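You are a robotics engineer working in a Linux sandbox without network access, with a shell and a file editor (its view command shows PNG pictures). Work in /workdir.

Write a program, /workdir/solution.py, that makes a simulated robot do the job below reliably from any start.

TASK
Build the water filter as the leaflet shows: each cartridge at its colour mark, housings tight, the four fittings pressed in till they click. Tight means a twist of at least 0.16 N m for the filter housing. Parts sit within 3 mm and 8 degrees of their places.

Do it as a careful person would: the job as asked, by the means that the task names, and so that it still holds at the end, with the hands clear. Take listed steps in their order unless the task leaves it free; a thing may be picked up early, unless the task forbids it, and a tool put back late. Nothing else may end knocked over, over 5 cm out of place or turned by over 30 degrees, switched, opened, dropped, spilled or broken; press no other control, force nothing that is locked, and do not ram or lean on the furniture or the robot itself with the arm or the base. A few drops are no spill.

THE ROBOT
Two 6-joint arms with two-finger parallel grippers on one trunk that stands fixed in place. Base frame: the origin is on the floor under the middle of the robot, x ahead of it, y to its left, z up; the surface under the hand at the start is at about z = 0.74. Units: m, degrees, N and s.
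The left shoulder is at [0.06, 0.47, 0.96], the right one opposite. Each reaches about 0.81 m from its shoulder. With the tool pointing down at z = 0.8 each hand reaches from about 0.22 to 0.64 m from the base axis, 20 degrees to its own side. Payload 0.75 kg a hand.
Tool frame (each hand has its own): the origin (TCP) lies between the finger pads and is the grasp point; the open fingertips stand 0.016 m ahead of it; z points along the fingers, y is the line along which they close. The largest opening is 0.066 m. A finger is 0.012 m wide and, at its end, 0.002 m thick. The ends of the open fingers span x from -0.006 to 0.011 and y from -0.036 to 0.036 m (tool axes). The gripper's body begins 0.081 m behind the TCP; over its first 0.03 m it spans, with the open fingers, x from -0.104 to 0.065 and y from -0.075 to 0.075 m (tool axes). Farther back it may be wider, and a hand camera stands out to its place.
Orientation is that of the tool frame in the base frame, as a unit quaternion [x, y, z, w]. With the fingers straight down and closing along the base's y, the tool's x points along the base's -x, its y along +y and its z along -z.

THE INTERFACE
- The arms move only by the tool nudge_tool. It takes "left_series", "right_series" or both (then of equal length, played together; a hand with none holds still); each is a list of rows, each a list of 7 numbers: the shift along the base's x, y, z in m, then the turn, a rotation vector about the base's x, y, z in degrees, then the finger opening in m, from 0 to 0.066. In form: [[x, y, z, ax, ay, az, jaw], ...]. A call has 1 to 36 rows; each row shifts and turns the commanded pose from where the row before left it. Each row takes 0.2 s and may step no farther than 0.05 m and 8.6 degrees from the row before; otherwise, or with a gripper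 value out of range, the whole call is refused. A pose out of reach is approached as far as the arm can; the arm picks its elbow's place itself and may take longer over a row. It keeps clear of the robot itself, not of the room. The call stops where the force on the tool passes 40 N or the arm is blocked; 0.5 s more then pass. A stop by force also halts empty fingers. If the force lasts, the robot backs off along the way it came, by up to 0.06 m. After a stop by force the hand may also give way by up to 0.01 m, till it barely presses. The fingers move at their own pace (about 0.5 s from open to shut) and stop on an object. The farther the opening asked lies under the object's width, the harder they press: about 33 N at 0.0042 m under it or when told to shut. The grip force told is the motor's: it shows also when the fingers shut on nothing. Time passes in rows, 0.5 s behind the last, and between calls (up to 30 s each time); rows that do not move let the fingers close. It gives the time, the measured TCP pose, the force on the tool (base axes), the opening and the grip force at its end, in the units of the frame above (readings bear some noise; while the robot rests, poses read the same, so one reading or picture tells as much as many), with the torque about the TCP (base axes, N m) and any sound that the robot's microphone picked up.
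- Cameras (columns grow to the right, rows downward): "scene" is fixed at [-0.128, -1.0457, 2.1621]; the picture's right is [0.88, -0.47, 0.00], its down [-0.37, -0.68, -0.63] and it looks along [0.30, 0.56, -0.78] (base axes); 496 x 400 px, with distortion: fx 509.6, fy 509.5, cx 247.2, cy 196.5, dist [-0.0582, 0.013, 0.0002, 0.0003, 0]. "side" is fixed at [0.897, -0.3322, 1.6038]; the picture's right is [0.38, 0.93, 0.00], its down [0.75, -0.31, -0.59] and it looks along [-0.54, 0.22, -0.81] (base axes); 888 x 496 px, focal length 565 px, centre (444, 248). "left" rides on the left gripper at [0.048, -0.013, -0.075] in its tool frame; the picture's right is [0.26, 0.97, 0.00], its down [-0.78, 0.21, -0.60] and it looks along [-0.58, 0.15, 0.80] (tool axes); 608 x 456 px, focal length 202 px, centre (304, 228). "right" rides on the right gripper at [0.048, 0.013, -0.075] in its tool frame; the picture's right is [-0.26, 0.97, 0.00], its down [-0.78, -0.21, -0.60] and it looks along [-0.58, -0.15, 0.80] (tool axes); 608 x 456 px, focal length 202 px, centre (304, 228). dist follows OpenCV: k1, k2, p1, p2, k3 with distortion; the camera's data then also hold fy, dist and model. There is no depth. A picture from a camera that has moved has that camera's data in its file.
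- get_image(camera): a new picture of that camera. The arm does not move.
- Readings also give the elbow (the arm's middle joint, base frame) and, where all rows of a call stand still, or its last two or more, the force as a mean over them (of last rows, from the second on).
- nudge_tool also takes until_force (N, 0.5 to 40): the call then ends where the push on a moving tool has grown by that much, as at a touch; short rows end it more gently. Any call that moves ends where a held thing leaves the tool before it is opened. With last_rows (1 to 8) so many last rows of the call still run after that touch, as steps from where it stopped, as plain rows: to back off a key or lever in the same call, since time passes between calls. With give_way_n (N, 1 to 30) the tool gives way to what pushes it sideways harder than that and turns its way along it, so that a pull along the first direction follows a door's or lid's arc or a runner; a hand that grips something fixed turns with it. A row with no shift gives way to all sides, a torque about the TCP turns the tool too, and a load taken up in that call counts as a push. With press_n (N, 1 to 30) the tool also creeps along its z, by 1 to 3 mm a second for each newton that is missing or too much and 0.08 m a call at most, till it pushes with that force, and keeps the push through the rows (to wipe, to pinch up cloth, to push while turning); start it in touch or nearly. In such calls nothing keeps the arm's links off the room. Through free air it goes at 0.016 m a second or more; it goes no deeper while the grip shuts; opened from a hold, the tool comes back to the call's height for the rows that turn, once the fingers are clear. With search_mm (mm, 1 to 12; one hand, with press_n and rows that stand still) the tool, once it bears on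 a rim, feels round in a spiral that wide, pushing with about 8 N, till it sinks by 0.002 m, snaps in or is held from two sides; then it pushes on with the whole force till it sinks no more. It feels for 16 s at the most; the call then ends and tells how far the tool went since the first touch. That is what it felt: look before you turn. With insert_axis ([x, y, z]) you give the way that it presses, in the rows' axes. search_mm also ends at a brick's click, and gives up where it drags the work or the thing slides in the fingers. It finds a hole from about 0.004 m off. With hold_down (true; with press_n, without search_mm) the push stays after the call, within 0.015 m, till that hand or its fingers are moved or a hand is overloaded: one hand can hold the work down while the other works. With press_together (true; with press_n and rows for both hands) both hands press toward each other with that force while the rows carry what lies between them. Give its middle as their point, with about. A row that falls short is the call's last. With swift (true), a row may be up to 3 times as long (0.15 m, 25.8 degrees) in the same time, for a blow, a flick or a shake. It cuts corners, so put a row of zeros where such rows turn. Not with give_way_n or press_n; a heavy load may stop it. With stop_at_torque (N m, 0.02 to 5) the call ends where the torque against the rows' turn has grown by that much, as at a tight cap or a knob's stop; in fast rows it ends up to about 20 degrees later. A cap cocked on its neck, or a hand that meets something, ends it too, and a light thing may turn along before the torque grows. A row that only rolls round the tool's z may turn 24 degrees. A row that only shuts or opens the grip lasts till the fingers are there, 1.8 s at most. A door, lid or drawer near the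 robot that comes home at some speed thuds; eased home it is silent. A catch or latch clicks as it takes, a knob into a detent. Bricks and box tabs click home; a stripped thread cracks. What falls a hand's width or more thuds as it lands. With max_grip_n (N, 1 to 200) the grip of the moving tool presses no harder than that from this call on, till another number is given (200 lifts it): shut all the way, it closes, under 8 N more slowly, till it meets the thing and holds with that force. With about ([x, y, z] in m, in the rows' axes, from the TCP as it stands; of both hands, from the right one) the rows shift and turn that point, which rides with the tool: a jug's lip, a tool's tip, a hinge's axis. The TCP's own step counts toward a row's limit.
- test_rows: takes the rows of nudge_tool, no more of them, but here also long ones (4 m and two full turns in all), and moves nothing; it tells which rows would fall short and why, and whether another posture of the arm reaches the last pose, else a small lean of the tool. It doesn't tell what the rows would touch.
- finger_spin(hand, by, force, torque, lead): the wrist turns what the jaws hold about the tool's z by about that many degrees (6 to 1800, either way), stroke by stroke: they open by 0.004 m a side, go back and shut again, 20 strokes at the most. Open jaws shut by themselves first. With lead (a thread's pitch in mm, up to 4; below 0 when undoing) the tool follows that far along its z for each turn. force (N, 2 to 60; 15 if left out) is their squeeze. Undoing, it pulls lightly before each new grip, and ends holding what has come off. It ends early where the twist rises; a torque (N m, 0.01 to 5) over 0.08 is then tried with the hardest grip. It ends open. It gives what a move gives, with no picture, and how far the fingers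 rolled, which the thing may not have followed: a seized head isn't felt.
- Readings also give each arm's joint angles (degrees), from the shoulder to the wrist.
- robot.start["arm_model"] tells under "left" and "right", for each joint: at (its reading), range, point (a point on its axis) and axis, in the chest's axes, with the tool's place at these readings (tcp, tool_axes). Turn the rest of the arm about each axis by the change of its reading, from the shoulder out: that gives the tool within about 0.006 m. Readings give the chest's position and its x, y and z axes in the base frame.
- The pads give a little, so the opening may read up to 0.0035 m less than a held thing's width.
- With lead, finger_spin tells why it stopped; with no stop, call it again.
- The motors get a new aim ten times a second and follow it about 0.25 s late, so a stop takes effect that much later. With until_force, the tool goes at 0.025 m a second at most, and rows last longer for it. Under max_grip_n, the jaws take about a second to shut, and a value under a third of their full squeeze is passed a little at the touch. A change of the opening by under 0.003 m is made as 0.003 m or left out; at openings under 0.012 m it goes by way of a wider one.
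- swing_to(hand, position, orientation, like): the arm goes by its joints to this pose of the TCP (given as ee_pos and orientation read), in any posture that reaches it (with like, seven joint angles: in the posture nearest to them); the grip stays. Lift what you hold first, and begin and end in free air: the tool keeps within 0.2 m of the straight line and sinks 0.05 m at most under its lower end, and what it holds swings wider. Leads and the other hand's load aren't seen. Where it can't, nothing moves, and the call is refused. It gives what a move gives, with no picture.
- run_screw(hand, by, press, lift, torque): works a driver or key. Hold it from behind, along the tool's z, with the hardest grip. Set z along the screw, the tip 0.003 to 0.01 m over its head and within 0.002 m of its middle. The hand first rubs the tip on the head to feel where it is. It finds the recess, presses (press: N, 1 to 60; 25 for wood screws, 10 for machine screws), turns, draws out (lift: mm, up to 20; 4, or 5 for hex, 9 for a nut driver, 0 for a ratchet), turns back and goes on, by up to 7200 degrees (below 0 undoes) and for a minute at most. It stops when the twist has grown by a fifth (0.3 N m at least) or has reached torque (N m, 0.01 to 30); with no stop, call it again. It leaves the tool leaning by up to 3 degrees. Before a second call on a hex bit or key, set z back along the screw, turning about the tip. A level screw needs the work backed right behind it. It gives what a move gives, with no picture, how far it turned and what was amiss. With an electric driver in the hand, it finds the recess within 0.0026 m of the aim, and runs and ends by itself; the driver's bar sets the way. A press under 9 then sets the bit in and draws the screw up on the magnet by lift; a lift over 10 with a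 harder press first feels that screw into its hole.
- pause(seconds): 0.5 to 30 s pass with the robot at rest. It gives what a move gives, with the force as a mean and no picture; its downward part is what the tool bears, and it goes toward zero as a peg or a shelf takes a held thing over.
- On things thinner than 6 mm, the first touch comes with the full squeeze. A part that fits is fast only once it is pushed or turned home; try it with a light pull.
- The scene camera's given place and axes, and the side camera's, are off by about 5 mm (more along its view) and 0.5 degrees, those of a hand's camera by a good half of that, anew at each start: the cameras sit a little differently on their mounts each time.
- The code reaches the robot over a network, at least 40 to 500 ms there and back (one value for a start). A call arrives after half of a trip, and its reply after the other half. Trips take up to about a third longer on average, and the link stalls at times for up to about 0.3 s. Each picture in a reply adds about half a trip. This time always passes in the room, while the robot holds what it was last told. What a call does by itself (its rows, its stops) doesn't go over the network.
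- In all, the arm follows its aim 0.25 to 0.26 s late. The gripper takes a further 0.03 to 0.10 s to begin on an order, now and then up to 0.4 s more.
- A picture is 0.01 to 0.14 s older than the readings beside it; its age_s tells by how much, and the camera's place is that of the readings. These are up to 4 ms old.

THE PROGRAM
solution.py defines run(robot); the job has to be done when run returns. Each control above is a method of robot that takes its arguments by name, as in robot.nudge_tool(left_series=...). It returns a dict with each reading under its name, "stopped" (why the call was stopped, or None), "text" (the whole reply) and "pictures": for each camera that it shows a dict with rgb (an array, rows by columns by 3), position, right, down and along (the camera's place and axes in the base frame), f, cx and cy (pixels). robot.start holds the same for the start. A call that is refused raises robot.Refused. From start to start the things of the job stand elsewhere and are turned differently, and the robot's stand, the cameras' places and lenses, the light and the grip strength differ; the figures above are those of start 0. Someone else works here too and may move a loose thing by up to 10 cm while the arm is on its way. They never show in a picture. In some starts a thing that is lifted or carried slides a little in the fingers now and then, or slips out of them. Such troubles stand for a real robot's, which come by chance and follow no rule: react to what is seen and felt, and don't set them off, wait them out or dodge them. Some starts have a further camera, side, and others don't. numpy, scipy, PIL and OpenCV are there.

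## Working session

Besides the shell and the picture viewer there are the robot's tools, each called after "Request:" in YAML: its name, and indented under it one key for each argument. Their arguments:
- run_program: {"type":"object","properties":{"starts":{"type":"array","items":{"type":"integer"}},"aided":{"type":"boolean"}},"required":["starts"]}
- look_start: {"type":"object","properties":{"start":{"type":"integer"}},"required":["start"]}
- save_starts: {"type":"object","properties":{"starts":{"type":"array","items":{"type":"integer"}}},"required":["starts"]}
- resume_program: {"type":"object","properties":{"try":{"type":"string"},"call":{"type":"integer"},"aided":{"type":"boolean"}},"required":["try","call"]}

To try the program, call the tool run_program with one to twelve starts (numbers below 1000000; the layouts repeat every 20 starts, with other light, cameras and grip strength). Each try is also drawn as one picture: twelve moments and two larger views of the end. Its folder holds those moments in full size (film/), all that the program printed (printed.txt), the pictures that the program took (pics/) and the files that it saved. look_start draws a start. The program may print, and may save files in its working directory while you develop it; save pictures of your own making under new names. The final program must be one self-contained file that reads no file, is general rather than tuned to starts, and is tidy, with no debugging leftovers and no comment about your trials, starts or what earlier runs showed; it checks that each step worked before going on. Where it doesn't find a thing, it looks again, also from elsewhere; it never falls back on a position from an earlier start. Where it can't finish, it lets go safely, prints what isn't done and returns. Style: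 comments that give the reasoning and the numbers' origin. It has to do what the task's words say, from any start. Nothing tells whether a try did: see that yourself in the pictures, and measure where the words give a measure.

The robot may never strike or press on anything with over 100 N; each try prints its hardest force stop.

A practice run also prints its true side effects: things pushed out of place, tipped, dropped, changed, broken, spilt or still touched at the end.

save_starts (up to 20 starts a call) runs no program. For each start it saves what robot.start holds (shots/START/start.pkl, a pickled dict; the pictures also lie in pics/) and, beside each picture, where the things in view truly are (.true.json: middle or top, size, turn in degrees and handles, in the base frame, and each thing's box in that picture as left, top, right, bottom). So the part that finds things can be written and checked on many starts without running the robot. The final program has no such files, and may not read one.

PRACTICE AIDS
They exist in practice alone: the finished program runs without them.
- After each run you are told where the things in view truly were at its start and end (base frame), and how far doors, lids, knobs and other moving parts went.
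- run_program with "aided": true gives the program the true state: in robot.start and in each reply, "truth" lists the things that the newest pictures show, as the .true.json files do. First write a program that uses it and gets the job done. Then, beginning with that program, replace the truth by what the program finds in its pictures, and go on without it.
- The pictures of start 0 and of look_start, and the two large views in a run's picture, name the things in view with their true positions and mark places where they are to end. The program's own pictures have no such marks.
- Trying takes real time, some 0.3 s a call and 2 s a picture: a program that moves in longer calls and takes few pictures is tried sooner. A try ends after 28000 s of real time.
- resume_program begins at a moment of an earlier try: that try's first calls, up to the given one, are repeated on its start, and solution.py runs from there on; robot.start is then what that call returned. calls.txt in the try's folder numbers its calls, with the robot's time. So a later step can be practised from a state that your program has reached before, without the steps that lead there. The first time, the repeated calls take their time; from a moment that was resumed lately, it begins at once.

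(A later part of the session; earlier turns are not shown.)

```bash
cd /workdir && cat src/a_base.py src/b_view.py
```

```text
from itertools import chain, product

import cv2
import numpy as np
from scipy.ndimage import gaussian_filter1d
from scipy.sparse.csgraph import dijkstra
from scipy.spatial import ConvexHull
from scipy.spatial.transform import Rotation

# ------------------------------------------------------------------ geometry
# Lengths are in mm, angles in radians, poses are 4 x 4 matrices (or stacks of them).
DEG = np.pi / 180
X, Y, Z = np.eye(3)


def norm(v):
    return np.linalg.norm(v, axis=-1)


def unit(v):
    return v / np.maximum(norm(v), 1e-12)[..., None]


def dot(a, b):
    return (a * b).sum(-1)


def wrap(angle):
    return (angle + np.pi) % (2 * np.pi) - np.pi


def shift(p):
    p = np.asarray(p, float)
    pose = np.tile(np.eye(4), p.shape[:-1] + (1, 1))
    pose[..., :3, 3] = p
    return pose


def turn(axis, angle=1.0):
    """Rotation by the vector axis * angle."""
    v = np.asarray(angle, float)[..., None] * np.asarray(axis, float)
    pose = shift(np.zeros_like(v))
    pose[..., :3, :3] = Rotation.from_rotvec(v.reshape(-1, 3)).as_matrix().reshape(v.shape + (3,))
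    return pose


def invert(pose):
    out = pose.copy()
    out[..., :3, :3] = np.swapaxes(pose[..., :3, :3], -1, -2)
    out[..., :3, 3] = -np.einsum('...ji,...j->...i', pose[..., :3, :3], pose[..., :3, 3])
    return out


def place(pose):
    return pose[..., :3, 3]


def spin(pose, vectors):
    return vectors @ np.swapaxes(pose[..., :3, :3], -1, -2)


def carry(pose, points):
    return spin(pose, points) + (place(pose)[..., None, :] if np.ndim(points) > 1 else place(pose))


def difference(to, start):
    """Shift and rotation vector, in the outer axes, that take one pose to another."""
    rotation = to[..., :3, :3] @ np.swapaxes(start[..., :3, :3], -1, -2)
    return np.concatenate([place(to) - place(start), Rotation.from_matrix(rotation).as_rotvec()], -1)


def moved(pose, step):
    """The inverse of difference."""
    step = np.asarray(step, float)
    return shift(place(pose) + step[..., :3]) @ turn(step[..., 3:]) @ shift(-place(pose)) @ pose


def about(point, axis, angle):
    return shift(point) @ turn(axis, angle) @ shift(-np.asarray(point, float))


def between(a, b, count):
    """Poses along the straight way from a (left out) to b."""
    return moved(a, np.linspace(0, 1, count + 1)[1:, None] * difference(b, a))


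def axes(x, y, z, origin=(0, 0, 0)):
    pose = shift(origin)
    u, _, v = np.linalg.svd(np.array([x, y, z], float).T)
    pose[:3, :3] = u @ v
    return pose


# ---------------------------------------------------------------- kinematics
# From robot.start["arm_model"]: waist, shoulder, elbow, then a roll-pitch-roll wrist.
UPPER_ARM, FOREARM, HAND = np.array([59.6, 0, 300]), 300.0, 199.75
# Joint ranges that are used: short of the stops, of a straight elbow (11 degrees) and of a straight wrist.
LOW = np.array([-150, -95, 24, -160, 10, -168]) * DEG
HIGH = np.array([150, 66, 165, 160, 120, 168]) * DEG
# About how far the hand moves per radian of each joint.
LEVERS = np.array([600, 600, 450, 170, 220, 100])


def links(q):
    """Elbow, wrist and tool poses in the shoulder's frame."""
    q = np.moveaxis(np.asarray(q, float), -1, 0)
    elbow = turn(Z, q[0]) @ turn(Y, q[1]) @ shift(UPPER_ARM) @ turn(Y, q[2])
    wrist = elbow @ shift(FOREARM * Z) @ turn(Z, q[3]) @ turn(Y, q[4])
    return elbow, wrist, wrist @ turn(Z, q[5]) @ shift(HAND * Z)


def forward(q):
    return links(q)[2]


def inverse(tool):
    """Joints for a tool pose in the shoulder's frame (elbow up, wrist pitch positive); NaN out of reach."""
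    wrist = place(tool) - HAND * tool[..., :3, 2]
    reach, upper, crank = norm(wrist), norm(UPPER_ARM), np.arctan2(UPPER_ARM[0], UPPER_ARM[2])
    far = reach > upper + FOREARM
    q0 = np.arctan2(wrist[..., 1], wrist[..., 0])
    q1 = (np.arctan2(norm(wrist[..., :2]), wrist[..., 2]) - crank
          - np.arccos(np.clip((upper ** 2 + reach ** 2 - FOREARM ** 2) / (2 * upper * reach), -1, 1)))
    q2 = np.arccos(np.clip((reach ** 2 - upper ** 2 - FOREARM ** 2) / (2 * upper * FOREARM), -1, 1)) + crank
    m = turn(Y, -q1 - q2) @ turn(Z, -q0) @ tool
    q = np.stack([q0, q1, q2, np.arctan2(m[..., 1, 2], m[..., 0, 2]), np.arccos(np.clip(m[..., 2, 2], -1, 1)),
                  np.arctan2(m[..., 2, 1], -m[..., 2, 0])], -1)
    return np.where(far[..., None], np.nan, q)


def slack(q):
    """How far the joints are inside their ranges; below zero outside."""
    return np.nan_to_num(np.minimum(q - LOW, HIGH - q).min(-1), nan=-1.0)
# -------------------------------------------------------------------- vision
# Along a ray from a surface, the distances at which it is tested for running into something.
RAY = np.array([1.5, 3, 5, 8, 12, 17, 23, 31, 41, 54, 70, 90, 115])


class View:
    """A picture and the pose of its camera (x right, y down, z along the view)."""

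    def __init__(self, picture, pose):
        self.pose = pose
        self.image = picture['rgb'].astype(np.float32) / 255
        self.size = np.array(self.image.shape[1::-1])
        self.focal = np.array([picture['f'], picture.get('fy', picture['f'])])
        self.centre = np.array([picture['cx'], picture['cy']]) - 0.5      # pixel indices count from their middles
        self.dist = np.array(picture.get('dist', np.zeros(5)), float)
        self.fingers = np.zeros((0, 3)), np.zeros(0)                    # balls that stand in the view

    @property
    def eye(self):
        return place(self.pose)

    def move(self, pose):
        """Gives the camera another pose; the fingers go with it."""
        self.fingers = carry(pose @ invert(self.pose), self.fingers[0]), self.fingers[1]
        self.pose = pose

    def project(self, points):
        local = (points - self.eye) @ self.pose[:3, :3]
        flat = local[..., :2] / np.maximum(local[..., 2:], 1e-3)
        r2 = np.minimum(dot(flat, flat), 2)[..., None]
        return flat * (1 + r2 * (self.dist[0] + r2 * self.dist[1])) * self.focal + self.centre

    def rays(self, pixels):
        bent = flat = (pixels - self.centre) / self.focal
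        for _ in range(3):
            r2 = np.minimum(dot(flat, flat), 2)[..., None]
            flat = bent / (1 + r2 * (self.dist[0] + r2 * self.dist[1]))
        return unit(np.concatenate([flat, np.ones_like(flat[..., :1])], -1) @ self.pose[:3, :3].T)

    def at_height(self, pixels, z):
        rays = self.rays(pixels)
        return self.eye + rays * ((z - self.eye[2]) / np.minimum(rays[..., 2], -1e-3))[..., None]

    def shows(self, points, border=3):
        pixels = self.project(points)
        return ((pixels > border) & (pixels < self.size - 1 - border)).all(-1)

    def sees(self, points, world=None, without=()):
        """Which points are in the picture and not behind the fingers or another thing."""
        centres, radii = self.fingers
        reach, rays = norm(points - self.eye), unit(points - self.eye)
        depth = np.minimum(rays @ (centres - self.eye).T, reach[..., None])
        passing = dot(centres - self.eye, centres - self.eye) - depth * (2 * rays @ (centres - self.eye).T - depth)
        seen = self.shows(points) & (passing > (radii + 2) ** 2).all(-1)
        if world:
            steps = np.minimum(RAY[2:], reach[seen, None])[..., None]
            seen[seen] = world.distance(points[seen, None] - rays[seen, None] * steps, 0, without, 0.1).min(1) > -1
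        return seen

    def across(self, points, along, outward):
        """Pixels of edge points, their outward normals, and how far they move along these per mm."""
        pixels = self.project(points)
        slope = np.stack([(self.project(points + 0.1 * axis) - pixels) / 0.1 for axis in (X, Y, Z)], -1)
        tangent = unit(np.einsum('nij,nj->ni', slope, along))
        normal = tangent[:, ::-1] * [-1, 1]
        gain = np.einsum('ni,nij->nj', normal, slope)
        sign = np.where(dot(gain, outward) < 0, -1, 1)[:, None]
        return pixels, normal * sign, gain * sign


def camera_pose(picture):
    return axes(picture['right'], picture['down'], picture['along'], np.array(picture['position']) * 1000)


def sample(image, pixels):
    flat = np.clip(pixels, -10, 5000).astype(np.float32).reshape(-1, pixels.shape[-2], 2)
    values = cv2.remap(image, flat, None, cv2.INTER_LINEAR, borderMode=cv2.BORDER_REPLICATE)
    return values.reshape(pixels.shape[:-1] + image.shape[2:])


def profiles(image, pixels, normal, span):
    """Values along each normal, in half pixels, averaged over three pixels along the edge."""
    steps = np.arange(-span, span + 0.25, 0.5)
    line = pixels[:, None] + steps[:, None] * normal[:, None]
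    side = normal[:, None, ::-1] * [-1, 1]
    return steps, sum(sample(image, line + k * side) for k in (-1, 0, 1)) / 3


def peaks(steps, strength, count=4):
    """Places and weights (0 to 1) of each row's best maxima; a strength of 1 is a clear edge."""
    middle = strength[:, 1:-1]
    value = np.where((middle > strength[:, :-2]) & (middle >= strength[:, 2:]), middle, 0)
    row, best = np.arange(len(value))[:, None], np.argsort(-value, axis=1)[:, :count]
    a, b, c = (strength[row, best + k] for k in range(3))
    where = steps[best + 1] + 0.5 * np.clip(0.5 * (a - c) / np.minimum(a - 2 * b + c, -1e-9), -1, 1)
    value = np.maximum(value[row, best], 0)
    return where, np.clip(value - 0.3, 0, 1) * np.sqrt(value / np.maximum(value[:, :1], 1e-9))


def align(found, weight, jacobian, mean, spread, widths, tries=0):
    """The step x for which jacobian @ x best meets one of the edges found for each point.

    The prior is N(mean, spread). Matches are soft and narrow down through widths (pixels); with tries, the
    best of so many random draws from the prior are followed too. Gives score, x, information and matches.
    """
    firm, starts = np.linalg.inv(spread), [np.zeros_like(mean)]
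    if tries:
        draws = mean + np.random.default_rng(0).standard_normal((tries, len(mean))) @ np.linalg.cholesky(spread).T
        some = slice(None, None, 1 + len(found) // 150)
        miss = (draws @ jacobian[some].T)[:, :, None] - found[some]
        starts += list(draws[np.argsort(-(weight[some] * np.exp(-0.5 * (miss / widths[0]) ** 2)).max(2).sum(1))[:6]])
    results = []
    for x in starts:
        for width in np.repeat(widths, 2):
            match = weight * np.exp(-0.5 * ((found - (jacobian @ x)[:, None]) / width) ** 2)
            share = match / (match.sum(1, keepdims=True) + 0.15) / width ** 2
            information = (jacobian.T * share.sum(1)) @ jacobian
            x = np.linalg.solve(information + firm, jacobian.T @ dot(share, found) + firm @ mean)
        results.append((match.max(1).sum() - 0.5 * (x - mean) @ firm @ (x - mean), x, information, match.max(1)))
    return max(results, key=lambda result: result[0])


def circle(centre, radius, count):
    """Points, tangents and outward directions of a level circle."""
    angle = (np.arange(count) + 0.5) / count * 2 * np.pi
    out = np.stack([np.cos(angle), np.sin(angle), 0 * angle], -1)
    return np.array(centre) + radius * out, np.cross(Z, out), out


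def outline(low, high, radius, z, spacing):
    """The same for a level rectangle with round corners."""
    middle, half = (np.array(low) + high) / 2, (np.array(high) - low) / 2 - radius
    corners = np.c_[middle + half * [[1, 1], [-1, 1], [-1, -1], [1, -1]], [z] * 4]
    points, outs = [], []
    for k, (a, b) in enumerate(zip(corners, np.roll(corners, -1, 0))):
        arc, side = int(radius * 1.6 / spacing), int(norm(b - a) / spacing)
        angle = np.r_[k + (np.arange(arc) + 0.5) / max(arc, 1), [k + 1] * side] * np.pi / 2
        outs.append(np.stack([np.cos(angle), np.sin(angle), 0 * angle], -1))
        points.append(a + np.r_[[0] * arc, (np.arange(side) + 0.5) / side][:, None] * (b - a) + radius * outs[-1])
    return np.vstack(points), np.cross(Z, np.vstack(outs)), np.vstack(outs)


# ----------------------------------------------------------- the fixed things
# The work frame has the board's axes and its origin on the board under the middle seal. The figures were
# measured by bundle adjustment of hand-camera pictures.
TABLE = -11.0
BOARD = (-38.9, -416.1), (248.5, 415.2)
MANIFOLD, DECK = ((109.0, -165.2), (236.2, 164.3)), 31.4
NECKS = [np.array([189.2, 27.75 + k * 88.0, 0]) for k in (1, 0, -1)]
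NECK_TOP = 53.3
SOCKETS = {'elbow': (129.2, 71.8), 'meter': (129.2, -16.3), 'spout': (203.4, -132.5), 'wheel': (141.1, -132.4)}
SEALS = [np.array([0, k * 88.0, 0]) for k in (1, 0, -1)]


def landmarks():
    """Edges of the fixed things: points, tangents, outward directions, and the colour step across each.

    Facing is 1 for an edge that shows only on the camera's side, -1 only on the far side, 0 for any.
    """
    grey = np.ones(3) / 3
    edges = [(outline(*BOARD, 0, 0, 12), np.array([1, -0.5, -0.3]) / 0.04, 0),
             (outline(*MANIFOLD, 24.5, DECK, 5.5), np.array([-0.3, 0, -0.7]) / 0.05, 0)]
    for neck in NECKS:
        edges += [(circle(neck + NECK_TOP * Z, 19.8, 20), grey / 0.03, 0),
                  (circle(neck + 56.3 * Z, 5.8, 8), -grey / 0.03, 0),
                  (circle(neck + DECK * Z, 23.0, 16), grey / 0.03, 1)]
    for name, top, radius, hole in (('elbow', 47.6, 9.1, 4.1), ('meter', 47.6, 9.1, 4.1), ('spout', 47.0, 10.5, 5.6)):
        edges += [(circle((*SOCKETS[name], top), hole, 10), grey / 0.03, 0),
                  (circle((*SOCKETS[name], top), radius, 14), grey / 0.03, -1),
                  (circle((*SOCKETS[name], DECK), radius, 14), grey / 0.03, 1)]
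    columns = [(*edge, np.tile(step, (len(edge[0]), 1)), np.full(len(edge[0]), facing))
               for edge, step, facing in edges]
    return [np.concatenate(column) for column in zip(*columns)]


LANDMARKS = landmarks()


def register(view, world, spread, stages):
    """Moves the view's camera till the fixed edges fit. Gives the information gained and the share that fit."""
    points, along, outward, step, facing = LANDMARKS
    prior, information, matched = view.pose, np.zeros((6, 6)), np.zeros(1)
    for span, widths, tries in stages:
        use = view.sees(points, world) & ((facing == 0) | (facing * dot(unit(view.eye - points), outward) > 0.05))
        if use.sum() < 20:
            return np.zeros((6, 6)), 0.0
        pixels, normal, gain = view.across(points[use], along[use], outward[use])
        steps, colours = profiles(view.image, pixels, normal, span)
        strength = 2 * gaussian_filter1d(dot(colours, step[use, None]), 1.5, axis=1, order=1)
        found, weight = peaks(steps, strength)
        jacobian = -np.c_[gain, np.cross(points[use] - view.eye, gain)]
        _, x, information, matched = align(found, weight, jacobian, difference(prior, view.pose), spread, widths, tries)
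        view.move(moved(view.pose, x))
    return information, matched.mean()
```

```bash
cd /workdir && cat src/c_shapes.py src/d_parts.py
```

```text
# -------------------------------------------------------------------- shapes
COLOURS = ['board', 'wood', 'white', 'black', 'orange', 'blue', 'collar', 'clear', 'grey', 'chrome', 'brass', 'red']
DIRECTIONS = unit(np.array([p for p in np.ndindex(5, 5, 5) if {0, 4} & set(p)]) - 2.0)


class Piece:
    """A body of revolution with a convex profile: (radius, height) pairs, counter-clockwise."""

    def __init__(self, colour, profile, pose=np.eye(4), sector=(0, 360)):
        self.colour, self.pose, self.sector = COLOURS.index(colour), pose, np.array(sector) * DEG
        self.corners = np.array(profile, float)
        self.sides = np.roll(self.corners, -1, 0) - self.corners
        self.normals = unit(self.sides[:, ::-1] * [1, -1])
        self.real = 2 * self.corners[:, 0] + self.sides[:, 0] > 0            # not the axis itself
        self.paint = np.ptp(self.corners[:, 1]) < 0.5

    def distance(self, points):
        local = (points - place(self.pose)) @ self.pose[:3, :3]
        radius = np.hypot(local[..., 0], local[..., 1])
        distance = np.full(radius.shape, -np.inf)
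        for normal, corner in zip(self.normals[self.real], self.corners[self.real]):
            np.maximum(distance, normal[0] * radius + (normal[1] * local[..., 2] - normal @ corner), out=distance)
        return distance

    def revolve(self, pair, angles):
        """A vector given in the profile's plane, at these angles round the axis."""
        return spin(self.pose, np.stack([pair[0] * np.cos(angles), pair[0] * np.sin(angles), pair[1] + 0 * angles], -1))

    def edges(self):
        """What can become an outline: points, tangents, and the normals of the two faces that meet there."""
        for k, (corner, side, normal) in enumerate(zip(self.corners, self.sides, self.normals)):
            angles = np.linspace(*self.sector, int(np.ptp(self.sector) * np.sqrt(corner[0]) * 1.5), endpoint=False)
            if not self.paint or normal[1] > 0.5 or self.normals[k - 1, 1] > 0.5:
                yield (self.revolve(corner, angles), self.revolve((1, 0), angles + np.pi / 2),
                       self.revolve(self.normals[k - 1], angles), self.revolve(normal, angles))
            count = int(abs(side[1]) / 3 * self.real[k])
            angles = np.arange(48) * np.pi / 24
            for share in (np.arange(count) + 0.5) / max(count, 1):
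                yield (self.revolve(corner + share * side, angles), self.revolve(unit(side), angles),
                       self.revolve(normal, angles - np.pi / 48), self.revolve(normal, angles + np.pi / 48))

    def skin(self, spacing):
        """Points on the surface, with their normals scaled by the area that each stands for."""
        for corner, side, normal in zip(self.corners[self.real], self.sides[self.real], self.normals[self.real]):
            rings = int(norm(side) / spacing) + 1
            for k in range(rings):
                point = corner + (k + 0.5) / rings * side
                count = int(np.ptp(self.sector) * point[0] / spacing) + 3
                angles = self.sector[0] + (np.arange(count) + 0.25 + k % 2 / 2) / count * np.ptp(self.sector)
                area = np.ptp(self.sector) * point[0] / count * norm(side) / rings
                yield self.revolve(point, angles), self.revolve(normal, angles) * area


def disc(colour, radius, bottom, top, chamfers=(0, 0), bore=0, **more):
    low, high = chamfers
    profile = [(bore, bottom), (radius - low, bottom), (radius, bottom + low), (radius, top - high),
               (radius - high, top), (bore, top)]
    return Piece(colour, list(dict.fromkeys(profile)), **more)


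def bend(colour, radius, points):
    """A tube through points (x, z) of the x-z plane."""
    return [disc(colour, radius, -0.5, np.hypot(x1 - x0, z1 - z0) + 0.5,
                 pose=shift((x0, 0, z0)) @ turn(Y, np.arctan2(x1 - x0, z1 - z0)))
            for (x0, z0), (x1, z1) in zip(points, points[1:])]


class Shape:
    """A rigid thing made of pieces. A part's z is its axis, and its origin is the end that goes in first."""

    def __init__(self, pieces, spacing=5.0):
        self.pieces = pieces
        self.solid = [piece for piece in pieces if not piece.paint]
        self.opaque = [piece for piece in self.solid if COLOURS[piece.colour] != 'clear']

        def gather(samples):
            rows = [(row[0] + place(piece.pose), *row[1:], np.full(len(row[0]), piece.colour),
                     np.full(len(row[0]), piece.paint)) for piece in pieces for row in samples(piece)]
            return [np.concatenate(column) for column in zip(*rows)]

        self.edges = gather(Piece.edges)
        self.feet = self.edges[0][ConvexHull(self.edges[0]).vertices]
        low, high = self.edges[0].min(0), self.edges[0].max(0)
        self.middle, self.height = (low + high) / 2, high[2]
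        self.radius = norm(self.edges[0] - self.middle).max()
        points, normals, colours, paint = gather(lambda piece: piece.skin(spacing))
        bare = self.distance(points + unit(normals)) > 0.5
        for piece in pieces:
            if piece.paint and np.ptp(piece.sector) > 6:
                bare &= paint | (piece.distance(points) > 0.5)
        self.skin, self.colours, normals = points[bare], colours[bare], normals[bare]
        # The area that each skin point shows towards each direction.
        rays = self.skin[:, None] + DIRECTIONS[:, None, None] * RAY[:, None]
        self.shown = np.maximum(DIRECTIONS @ normals.T, 0) * (self.distance(rays, self.opaque).min(-1) > 0)

    def distance(self, points, pieces=None):
        """A lower bound of the distance from the surface; below zero inside."""
        return np.min([piece.distance(points) for piece in pieces or self.solid], axis=0)

    def outline(self, eye):
        """Points, tangents, outward directions and inner colours of the outline as seen from the eye."""
        points, along, first, second, colours, paint = self.edges
        sight = unit(eye - points)
        use = np.where(paint, sight[:, 2] > 0.2, dot(first, sight) * dot(second, sight) < 0)
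        hidden = self.distance(points[use, None] + sight[use, None] * RAY[:, None], self.opaque).min(1) < -0.15
        backed = self.distance(points[use] - sight[use] * 1.5) < -0.15
        use[use] = ~hidden & (paint[use] | ~backed)
        outward = first + second
        outward[paint, 2] = 0
        return points[use], along[use], outward[use], colours[use]
# ----------------------------------------------------------------- the parts
OPEN = 66.0
# The hand as balls (x, y, z, radius) in the tool frame, from its outline in the other hand's pictures. A
# finger's y counts from its inner face. The bulky balls include some 5 mm to spare.
FINGER = np.array([(x, y, z, r) for z, y, r, xs in (
    (15, 1, 1, (-0.5, 4, 8.5)), (9, 2.3, 2.3, (-2.5, 3, 8)), (1, 4, 4, (-3, 2, 7)), (-9, 6.5, 6, (-5, 1, 7)),
    (-22, 10, 9, (-7, 6)), (-40, 14.5, 12.5, (-11, 10)), (-62, 18, 15, (-16, 10))) for x in xs])
PALM = np.array([(x, y, -97, 27) for x in (-10, 3) for y in (-58, -30, 0, 30, 58)]
                + [(-50, 0, -108, 36), (-80, 0, -108, 34), (0, 0, -140, 42), (0, 0, -195, 44)])
PAD = np.array([3.0, 0, 0])                                            # the pads' centre line passes here
TURNS = turn(Z, np.arange(24) * 15 * DEG)
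SIDEWAYS, UPSIDE_DOWN = turn(Y, np.pi / 2), turn(Y, np.pi)


def hand_balls(tools, jaw, side=0):
    """Centres and radii of the balls for tool poses and jaw openings. The camera sits off to one side."""
    balls = np.vstack([FINGER, FINGER * [1, -1, 1, 1], PALM, (46, -13 * side, -83, 25)])
    opening = np.r_[[0.5] * len(FINGER), [-0.5] * len(FINGER), [0] * (len(PALM) + 1)]
    centres = balls[:, :3] + np.multiply.outer(jaw, opening[:, None] * Y)
    return carry(tools, centres), balls[:, 3]


class Kind:
    """A kind of part: its shape, the poses it can rest in, and a table of the ways to take it.

    Grasps are tool poses in the part's frame; those that differ only by the part's symmetry share a row.
    """

    def __init__(self, name, shape, rests, symmetry=TURNS, holders=()):
        self.name, self.shape, self.rests, self.symmetry, self.holders = name, shape, rests, symmetry, holders
        self.rows = []

    def add(self, rows):
        """Rows are (grasp, width, opening, way back till the fingers are clear, cost)."""
        self.rows += rows
        grasps, self.width, self.jaw, self.back, self.cost = map(np.array, zip(*self.rows))
        self.grasps = self.symmetry @ grasps[:, None]
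        return self

    def handle(self, width, frame, half, heights, depths, turns=TURNS[:1], weight=0.0, cost=0.0):
        """Adds grasps across a stretch of a frame's z: at these heights, so far towards the fingertips, at any lean.

        A short line of contact costs more, and so does a heavy part's lever: either lets it pivot in the pads.
        """
        stretch = carry(frame, np.linspace(-half, half, 41)[:, None] * Z)
        rows = []
        for height, depth, lean, azimuth in product(heights, depths, range(0, 360, 15), turns):
            grasp = frame @ shift(height * Z) @ azimuth @ turn(Y, lean * DEG) @ shift(-PAD - depth * Z)
            x, _, z = carry(invert(grasp), stretch).T
            touch = (z < 15.5) & (z > -14) & (x < 10) & (x > np.maximum(-2 - (15 - z) / 3, -7))
            length = touch.mean() * 2 * half
            if length > min(7, half):
                lever = norm(stretch[touch].mean(0) - self.shape.middle)
                back = np.clip(22 - carry(invert(grasp), self.shape.skin)[:, 2].min(), 35, 75)
                rows.append((grasp, width, min(width + 14, OPEN), back,
                             cost + (10 / length) ** 2 + weight * (lever / 20) ** 2 + (depth / 13) ** 6))
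        grasps, _, jaw, back, _ = map(np.array, zip(*rows))
        fits = np.ones(len(rows), bool)
        for share, opening, room in ((0, width, -0.7), (0, jaw, 2), (0.25, jaw, 2), (0.5, jaw, 2), (0.75, jaw, 2)):
            centres, radii = hand_balls(grasps @ shift(-share * back[:, None] * Z), opening)
            fits &= (self.shape.distance(centres) - radii).min(1) > room
        return self.add([row for row, good in zip(rows, fits) if good])


def wall_grasp(lean, side, dip=4.5):
    """A seal is pinched by the top of its wall, so that its lower half can go over a neck."""
    grasp = turn(Y, np.pi - lean * DEG)
    tips = carry(grasp, np.array([(-1.5, 0, 16), (4, 0, 16), (9.5, 0, 16)]))
    lowest = tips[1] if lean == 0 else tips[tips[:, 2].argmin()]
    return shift((0, 26 * side, 8 - dip) - lowest) @ grasp, 4, 12, 35, 0


# Sizes are from the outlines in close pictures. A rest comes with the cost of leaving the part so, or None.
PLUG_HOLDERS = [(0, 190, 10.4), (0, 255.5, 10.4), (0, 321, 10.4)]
FITTING_HOLDERS = [(10, -195.5, 16), (45, -290, 16)]
SPOUT_HOLDER = (190, -305, 16)
UPRIGHT, PORT = TURNS[0], shift(31 * Z) @ SIDEWAYS

SEAL = Kind('seal', Shape([disc('black', 28, 0, 8, bore=24)]), [(UPRIGHT, 0)])
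SEAL.add([wall_grasp(lean, side) for lean in range(-60, 61, 15) for side in (1, -1)])

CARTRIDGES = [Kind(colour + ' cartridge', Shape([disc(colour, 19, 0, 84, (1.5, 1.5), 6.2)], 8),
                   [(UPRIGHT, 0), (SIDEWAYS, None)], np.concatenate([TURNS, shift(84 * Z) @ UPSIDE_DOWN @ TURNS])
                   ).handle(38, shift(42 * Z), 40, (0, 12, 24), (0,), weight=0.6) for colour in ('white', 'black', 'orange')]

PLUG = Kind('plug', Shape([disc('blue', 5.8, 0, 13, (1.2, 0)), disc('blue', 13, 12, 24, (0, 1.5))], 4),
            [(UPRIGHT, 4), (UPSIDE_DOWN, 0), (SIDEWAYS, 3), (turn(Y, 56 * DEG), None)], holders=PLUG_HOLDERS)
PLUG.handle(26, shift(17.3 * Z), 5.3, (0,), (3, 9)).handle(26, shift(17.3 * Z), 5.3, (-2,), (12.5,))
PLUG.handle(11.6, shift(6.5 * Z), 5.5, (-2,), (12,), cost=1)

HOUSING = Kind('housing', Shape([disc('collar', 28, 0, 16, bore=26), disc('clear', 26, 16, 98, (0, 4))], 8),
               [(UPRIGHT, 0), (UPSIDE_DOWN, None), (turn(Y, 91.3 * DEG), 8)])
HOUSING.handle(52, shift(55 * Z), 39, (-19, -7, 5, 17, 27), (0,), weight=0.6)

ELBOW = Kind('elbow', Shape([disc('grey', 3.8, 0, 17, (1, 0)), disc('grey', 8, 16, 41, (0, 2.3)),
                             disc('grey', 8, 0, 22, (0, 1.3), pose=PORT), disc('blue', 6, 21, 25, pose=PORT)], 3.5),
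             [(SIDEWAYS @ TURNS[6], 0), (SIDEWAYS @ TURNS[18], 0), (UPRIGHT, None)], TURNS[:1], FITTING_HOLDERS)
ELBOW.handle(16, shift(27.5 * Z), 11.5, (2,), (3, 11), TURNS[::12])
ELBOW.handle(33, shift((8.5, 0, 31)), 6, (0,), (3, 10, 12.5), TURNS[6::12])
ELBOW.handle(16, PORT @ shift(15 * Z), 7, (2,), (11,), TURNS[5:8], cost=2).handle(7.6, shift(8 * Z), 7, (-1,), (11,), TURNS, cost=2)

METER = Kind('meter', Shape([disc('brass', 3.8, 0, 17, (1.2, 0)), disc('chrome', 6, 16, 22), disc('chrome', 15, 21, 34),
                             disc('chrome', 16, 33.5, 36, (0, 1)), disc('white', 14.2, 36, 36.1)], 3.5),
             [(UPRIGHT, 10), (UPSIDE_DOWN, 0)] + [(turn(Y, 86 * DEG) @ roll, 4) for roll in TURNS[::3]],
             TURNS[:1], FITTING_HOLDERS)
METER.handle(32, shift(28.5 * Z), 7.5, (0,), (3, 10), TURNS).handle(7.6, shift(8 * Z), 7, (-1,), (10,), TURNS[::2], cost=2)

WHEEL = Kind('handwheel', Shape([disc('black', 15, 0, 20, (0, 3.3)), disc('blue', 6, 20, 20.1)], 4),
             [(UPRIGHT, 0), (UPSIDE_DOWN, 0), (SIDEWAYS, 4)])
WHEEL.handle(30, shift(8.5 * Z), 8.5, (3,), (7, 11))

ARCH = [(0, 38), (0, 118), (3, 130), (11, 138), (22, 141), (43, 141), (54, 138), (62, 130), (65, 118), (65, 105)]
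SPOUT = Kind('spout', Shape([disc('chrome', 5.3, 0, 17, (1, 0)), disc('chrome', 9, 16, 42, (0, 4))] + bend('chrome', 5, ARCH), 6),
             [(UPRIGHT, None), (SIDEWAYS @ TURNS[6], None), (SIDEWAYS @ TURNS[18], None)], TURNS[:1], [SPOUT_HOLDER])
SPOUT.handle(18, shift(27 * Z), 11, (3,), (3,), TURNS).handle(10, shift(80 * Z), 38, (-18, 5), (3,), TURNS, weight=0.2)


class Thing:
    def __init__(self, shape, pose):
        self.shape, self.pose = shape, pose

    @property
    def middle(self):
        return carry(self.pose, self.shape.middle)


class Part(Thing):
    def __init__(self, kind, pose):
        super().__init__(kind.shape, pose)
        self.kind, self.fitted = kind, False


def fixtures():
    def standing(at, *pieces):
        return Thing(Shape(pieces, 20), shift((*at[:2], 0)))
    return ([standing(at, disc('grey', 23, DECK, NECK_TOP, bore=19.8), disc('grey', 5.8, DECK, 58)) for at in NECKS]
            + [standing(SOCKETS[name], disc('grey', radius, DECK, 47.5))
               for name, radius in (('elbow', 9.1), ('meter', 9.1), ('spout', 10.5))]
            + [standing(SOCKETS['wheel'], disc('grey', 12, DECK, 40), disc('brass', 4, 39, 53))]
            + [standing(at, disc('board', 26, 0, 10)) for at in SEALS]
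            + [standing(at, disc('board', 12.5 if at in PLUG_HOLDERS else 11, 0, at[2]))
               for at in PLUG_HOLDERS + FITTING_HOLDERS + [SPOUT_HOLDER]])


def slab(points, corners, radius, top):
    """A lower bound of the distance from a block with round corners."""
    low, high = np.array(corners)
    x, y = (np.abs(points[..., k] - (low[k] + high[k]) / 2) - (high[k] - low[k]) / 2 + radius for k in (0, 1))
    side = np.hypot(np.maximum(x, 0), np.maximum(y, 0)) + np.minimum(np.maximum(x, y), 0) - radius
    return np.maximum(side, points[..., 2] - top)


class World:
    """Everything that a hand or a part can run into, in the work frame."""

    def __init__(self, stand):
        self.stand, self.fixtures, self.parts, self.rng = stand, fixtures(), [], np.random.default_rng(0)

    def ground(self, points):
        """Table, board, manifold, the robot's own bench, and the leaflet that leans back behind the manifold."""
        x, y, z = np.moveaxis(points, -1, 0)
        bench = np.maximum(x - self.stand[0, 3] - 195, z - self.stand[2, 3] - 835)
        leaflet = np.maximum(np.maximum((315 - x) * 0.89 + z * 0.46, np.abs(y + 22) - 220), z - 290)
        return np.min([z - TABLE, slab(points, BOARD, 0, 0), slab(points, MANIFOLD, 24.5, DECK), bench, leaflet], axis=0)

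    def distance(self, points, radii=0.0, without=(), limit=20.0, ground=0.0):
        """How far balls are from everything, up to the limit. The ground counts as so much farther off."""
        radii = np.broadcast_to(radii, points.shape[:-1]).ravel()
        flat = points.reshape(-1, 3)
        gap = np.minimum(self.ground(flat) - radii + ground, limit)
        low = np.nonzero(flat[:, 2] - radii < 200 + limit)[0]
        x, y = flat[low, 0], flat[low, 1]
        reach = radii[low] + limit
        for thing in self.fixtures + self.parts:
            if thing not in without:
                middle = thing.middle
                near = low[(x - middle[0]) ** 2 + (y - middle[1]) ** 2 < (reach + thing.shape.radius) ** 2]
                near = near[flat[near, 2] - radii[near] < middle[2] + thing.shape.radius + limit]
                if len(near):
                    gap[near] = np.minimum(gap[near], thing.shape.distance(carry(invert(thing.pose), flat[near])) - radii[near])
        return gap.reshape(points.shape[:-1])
```

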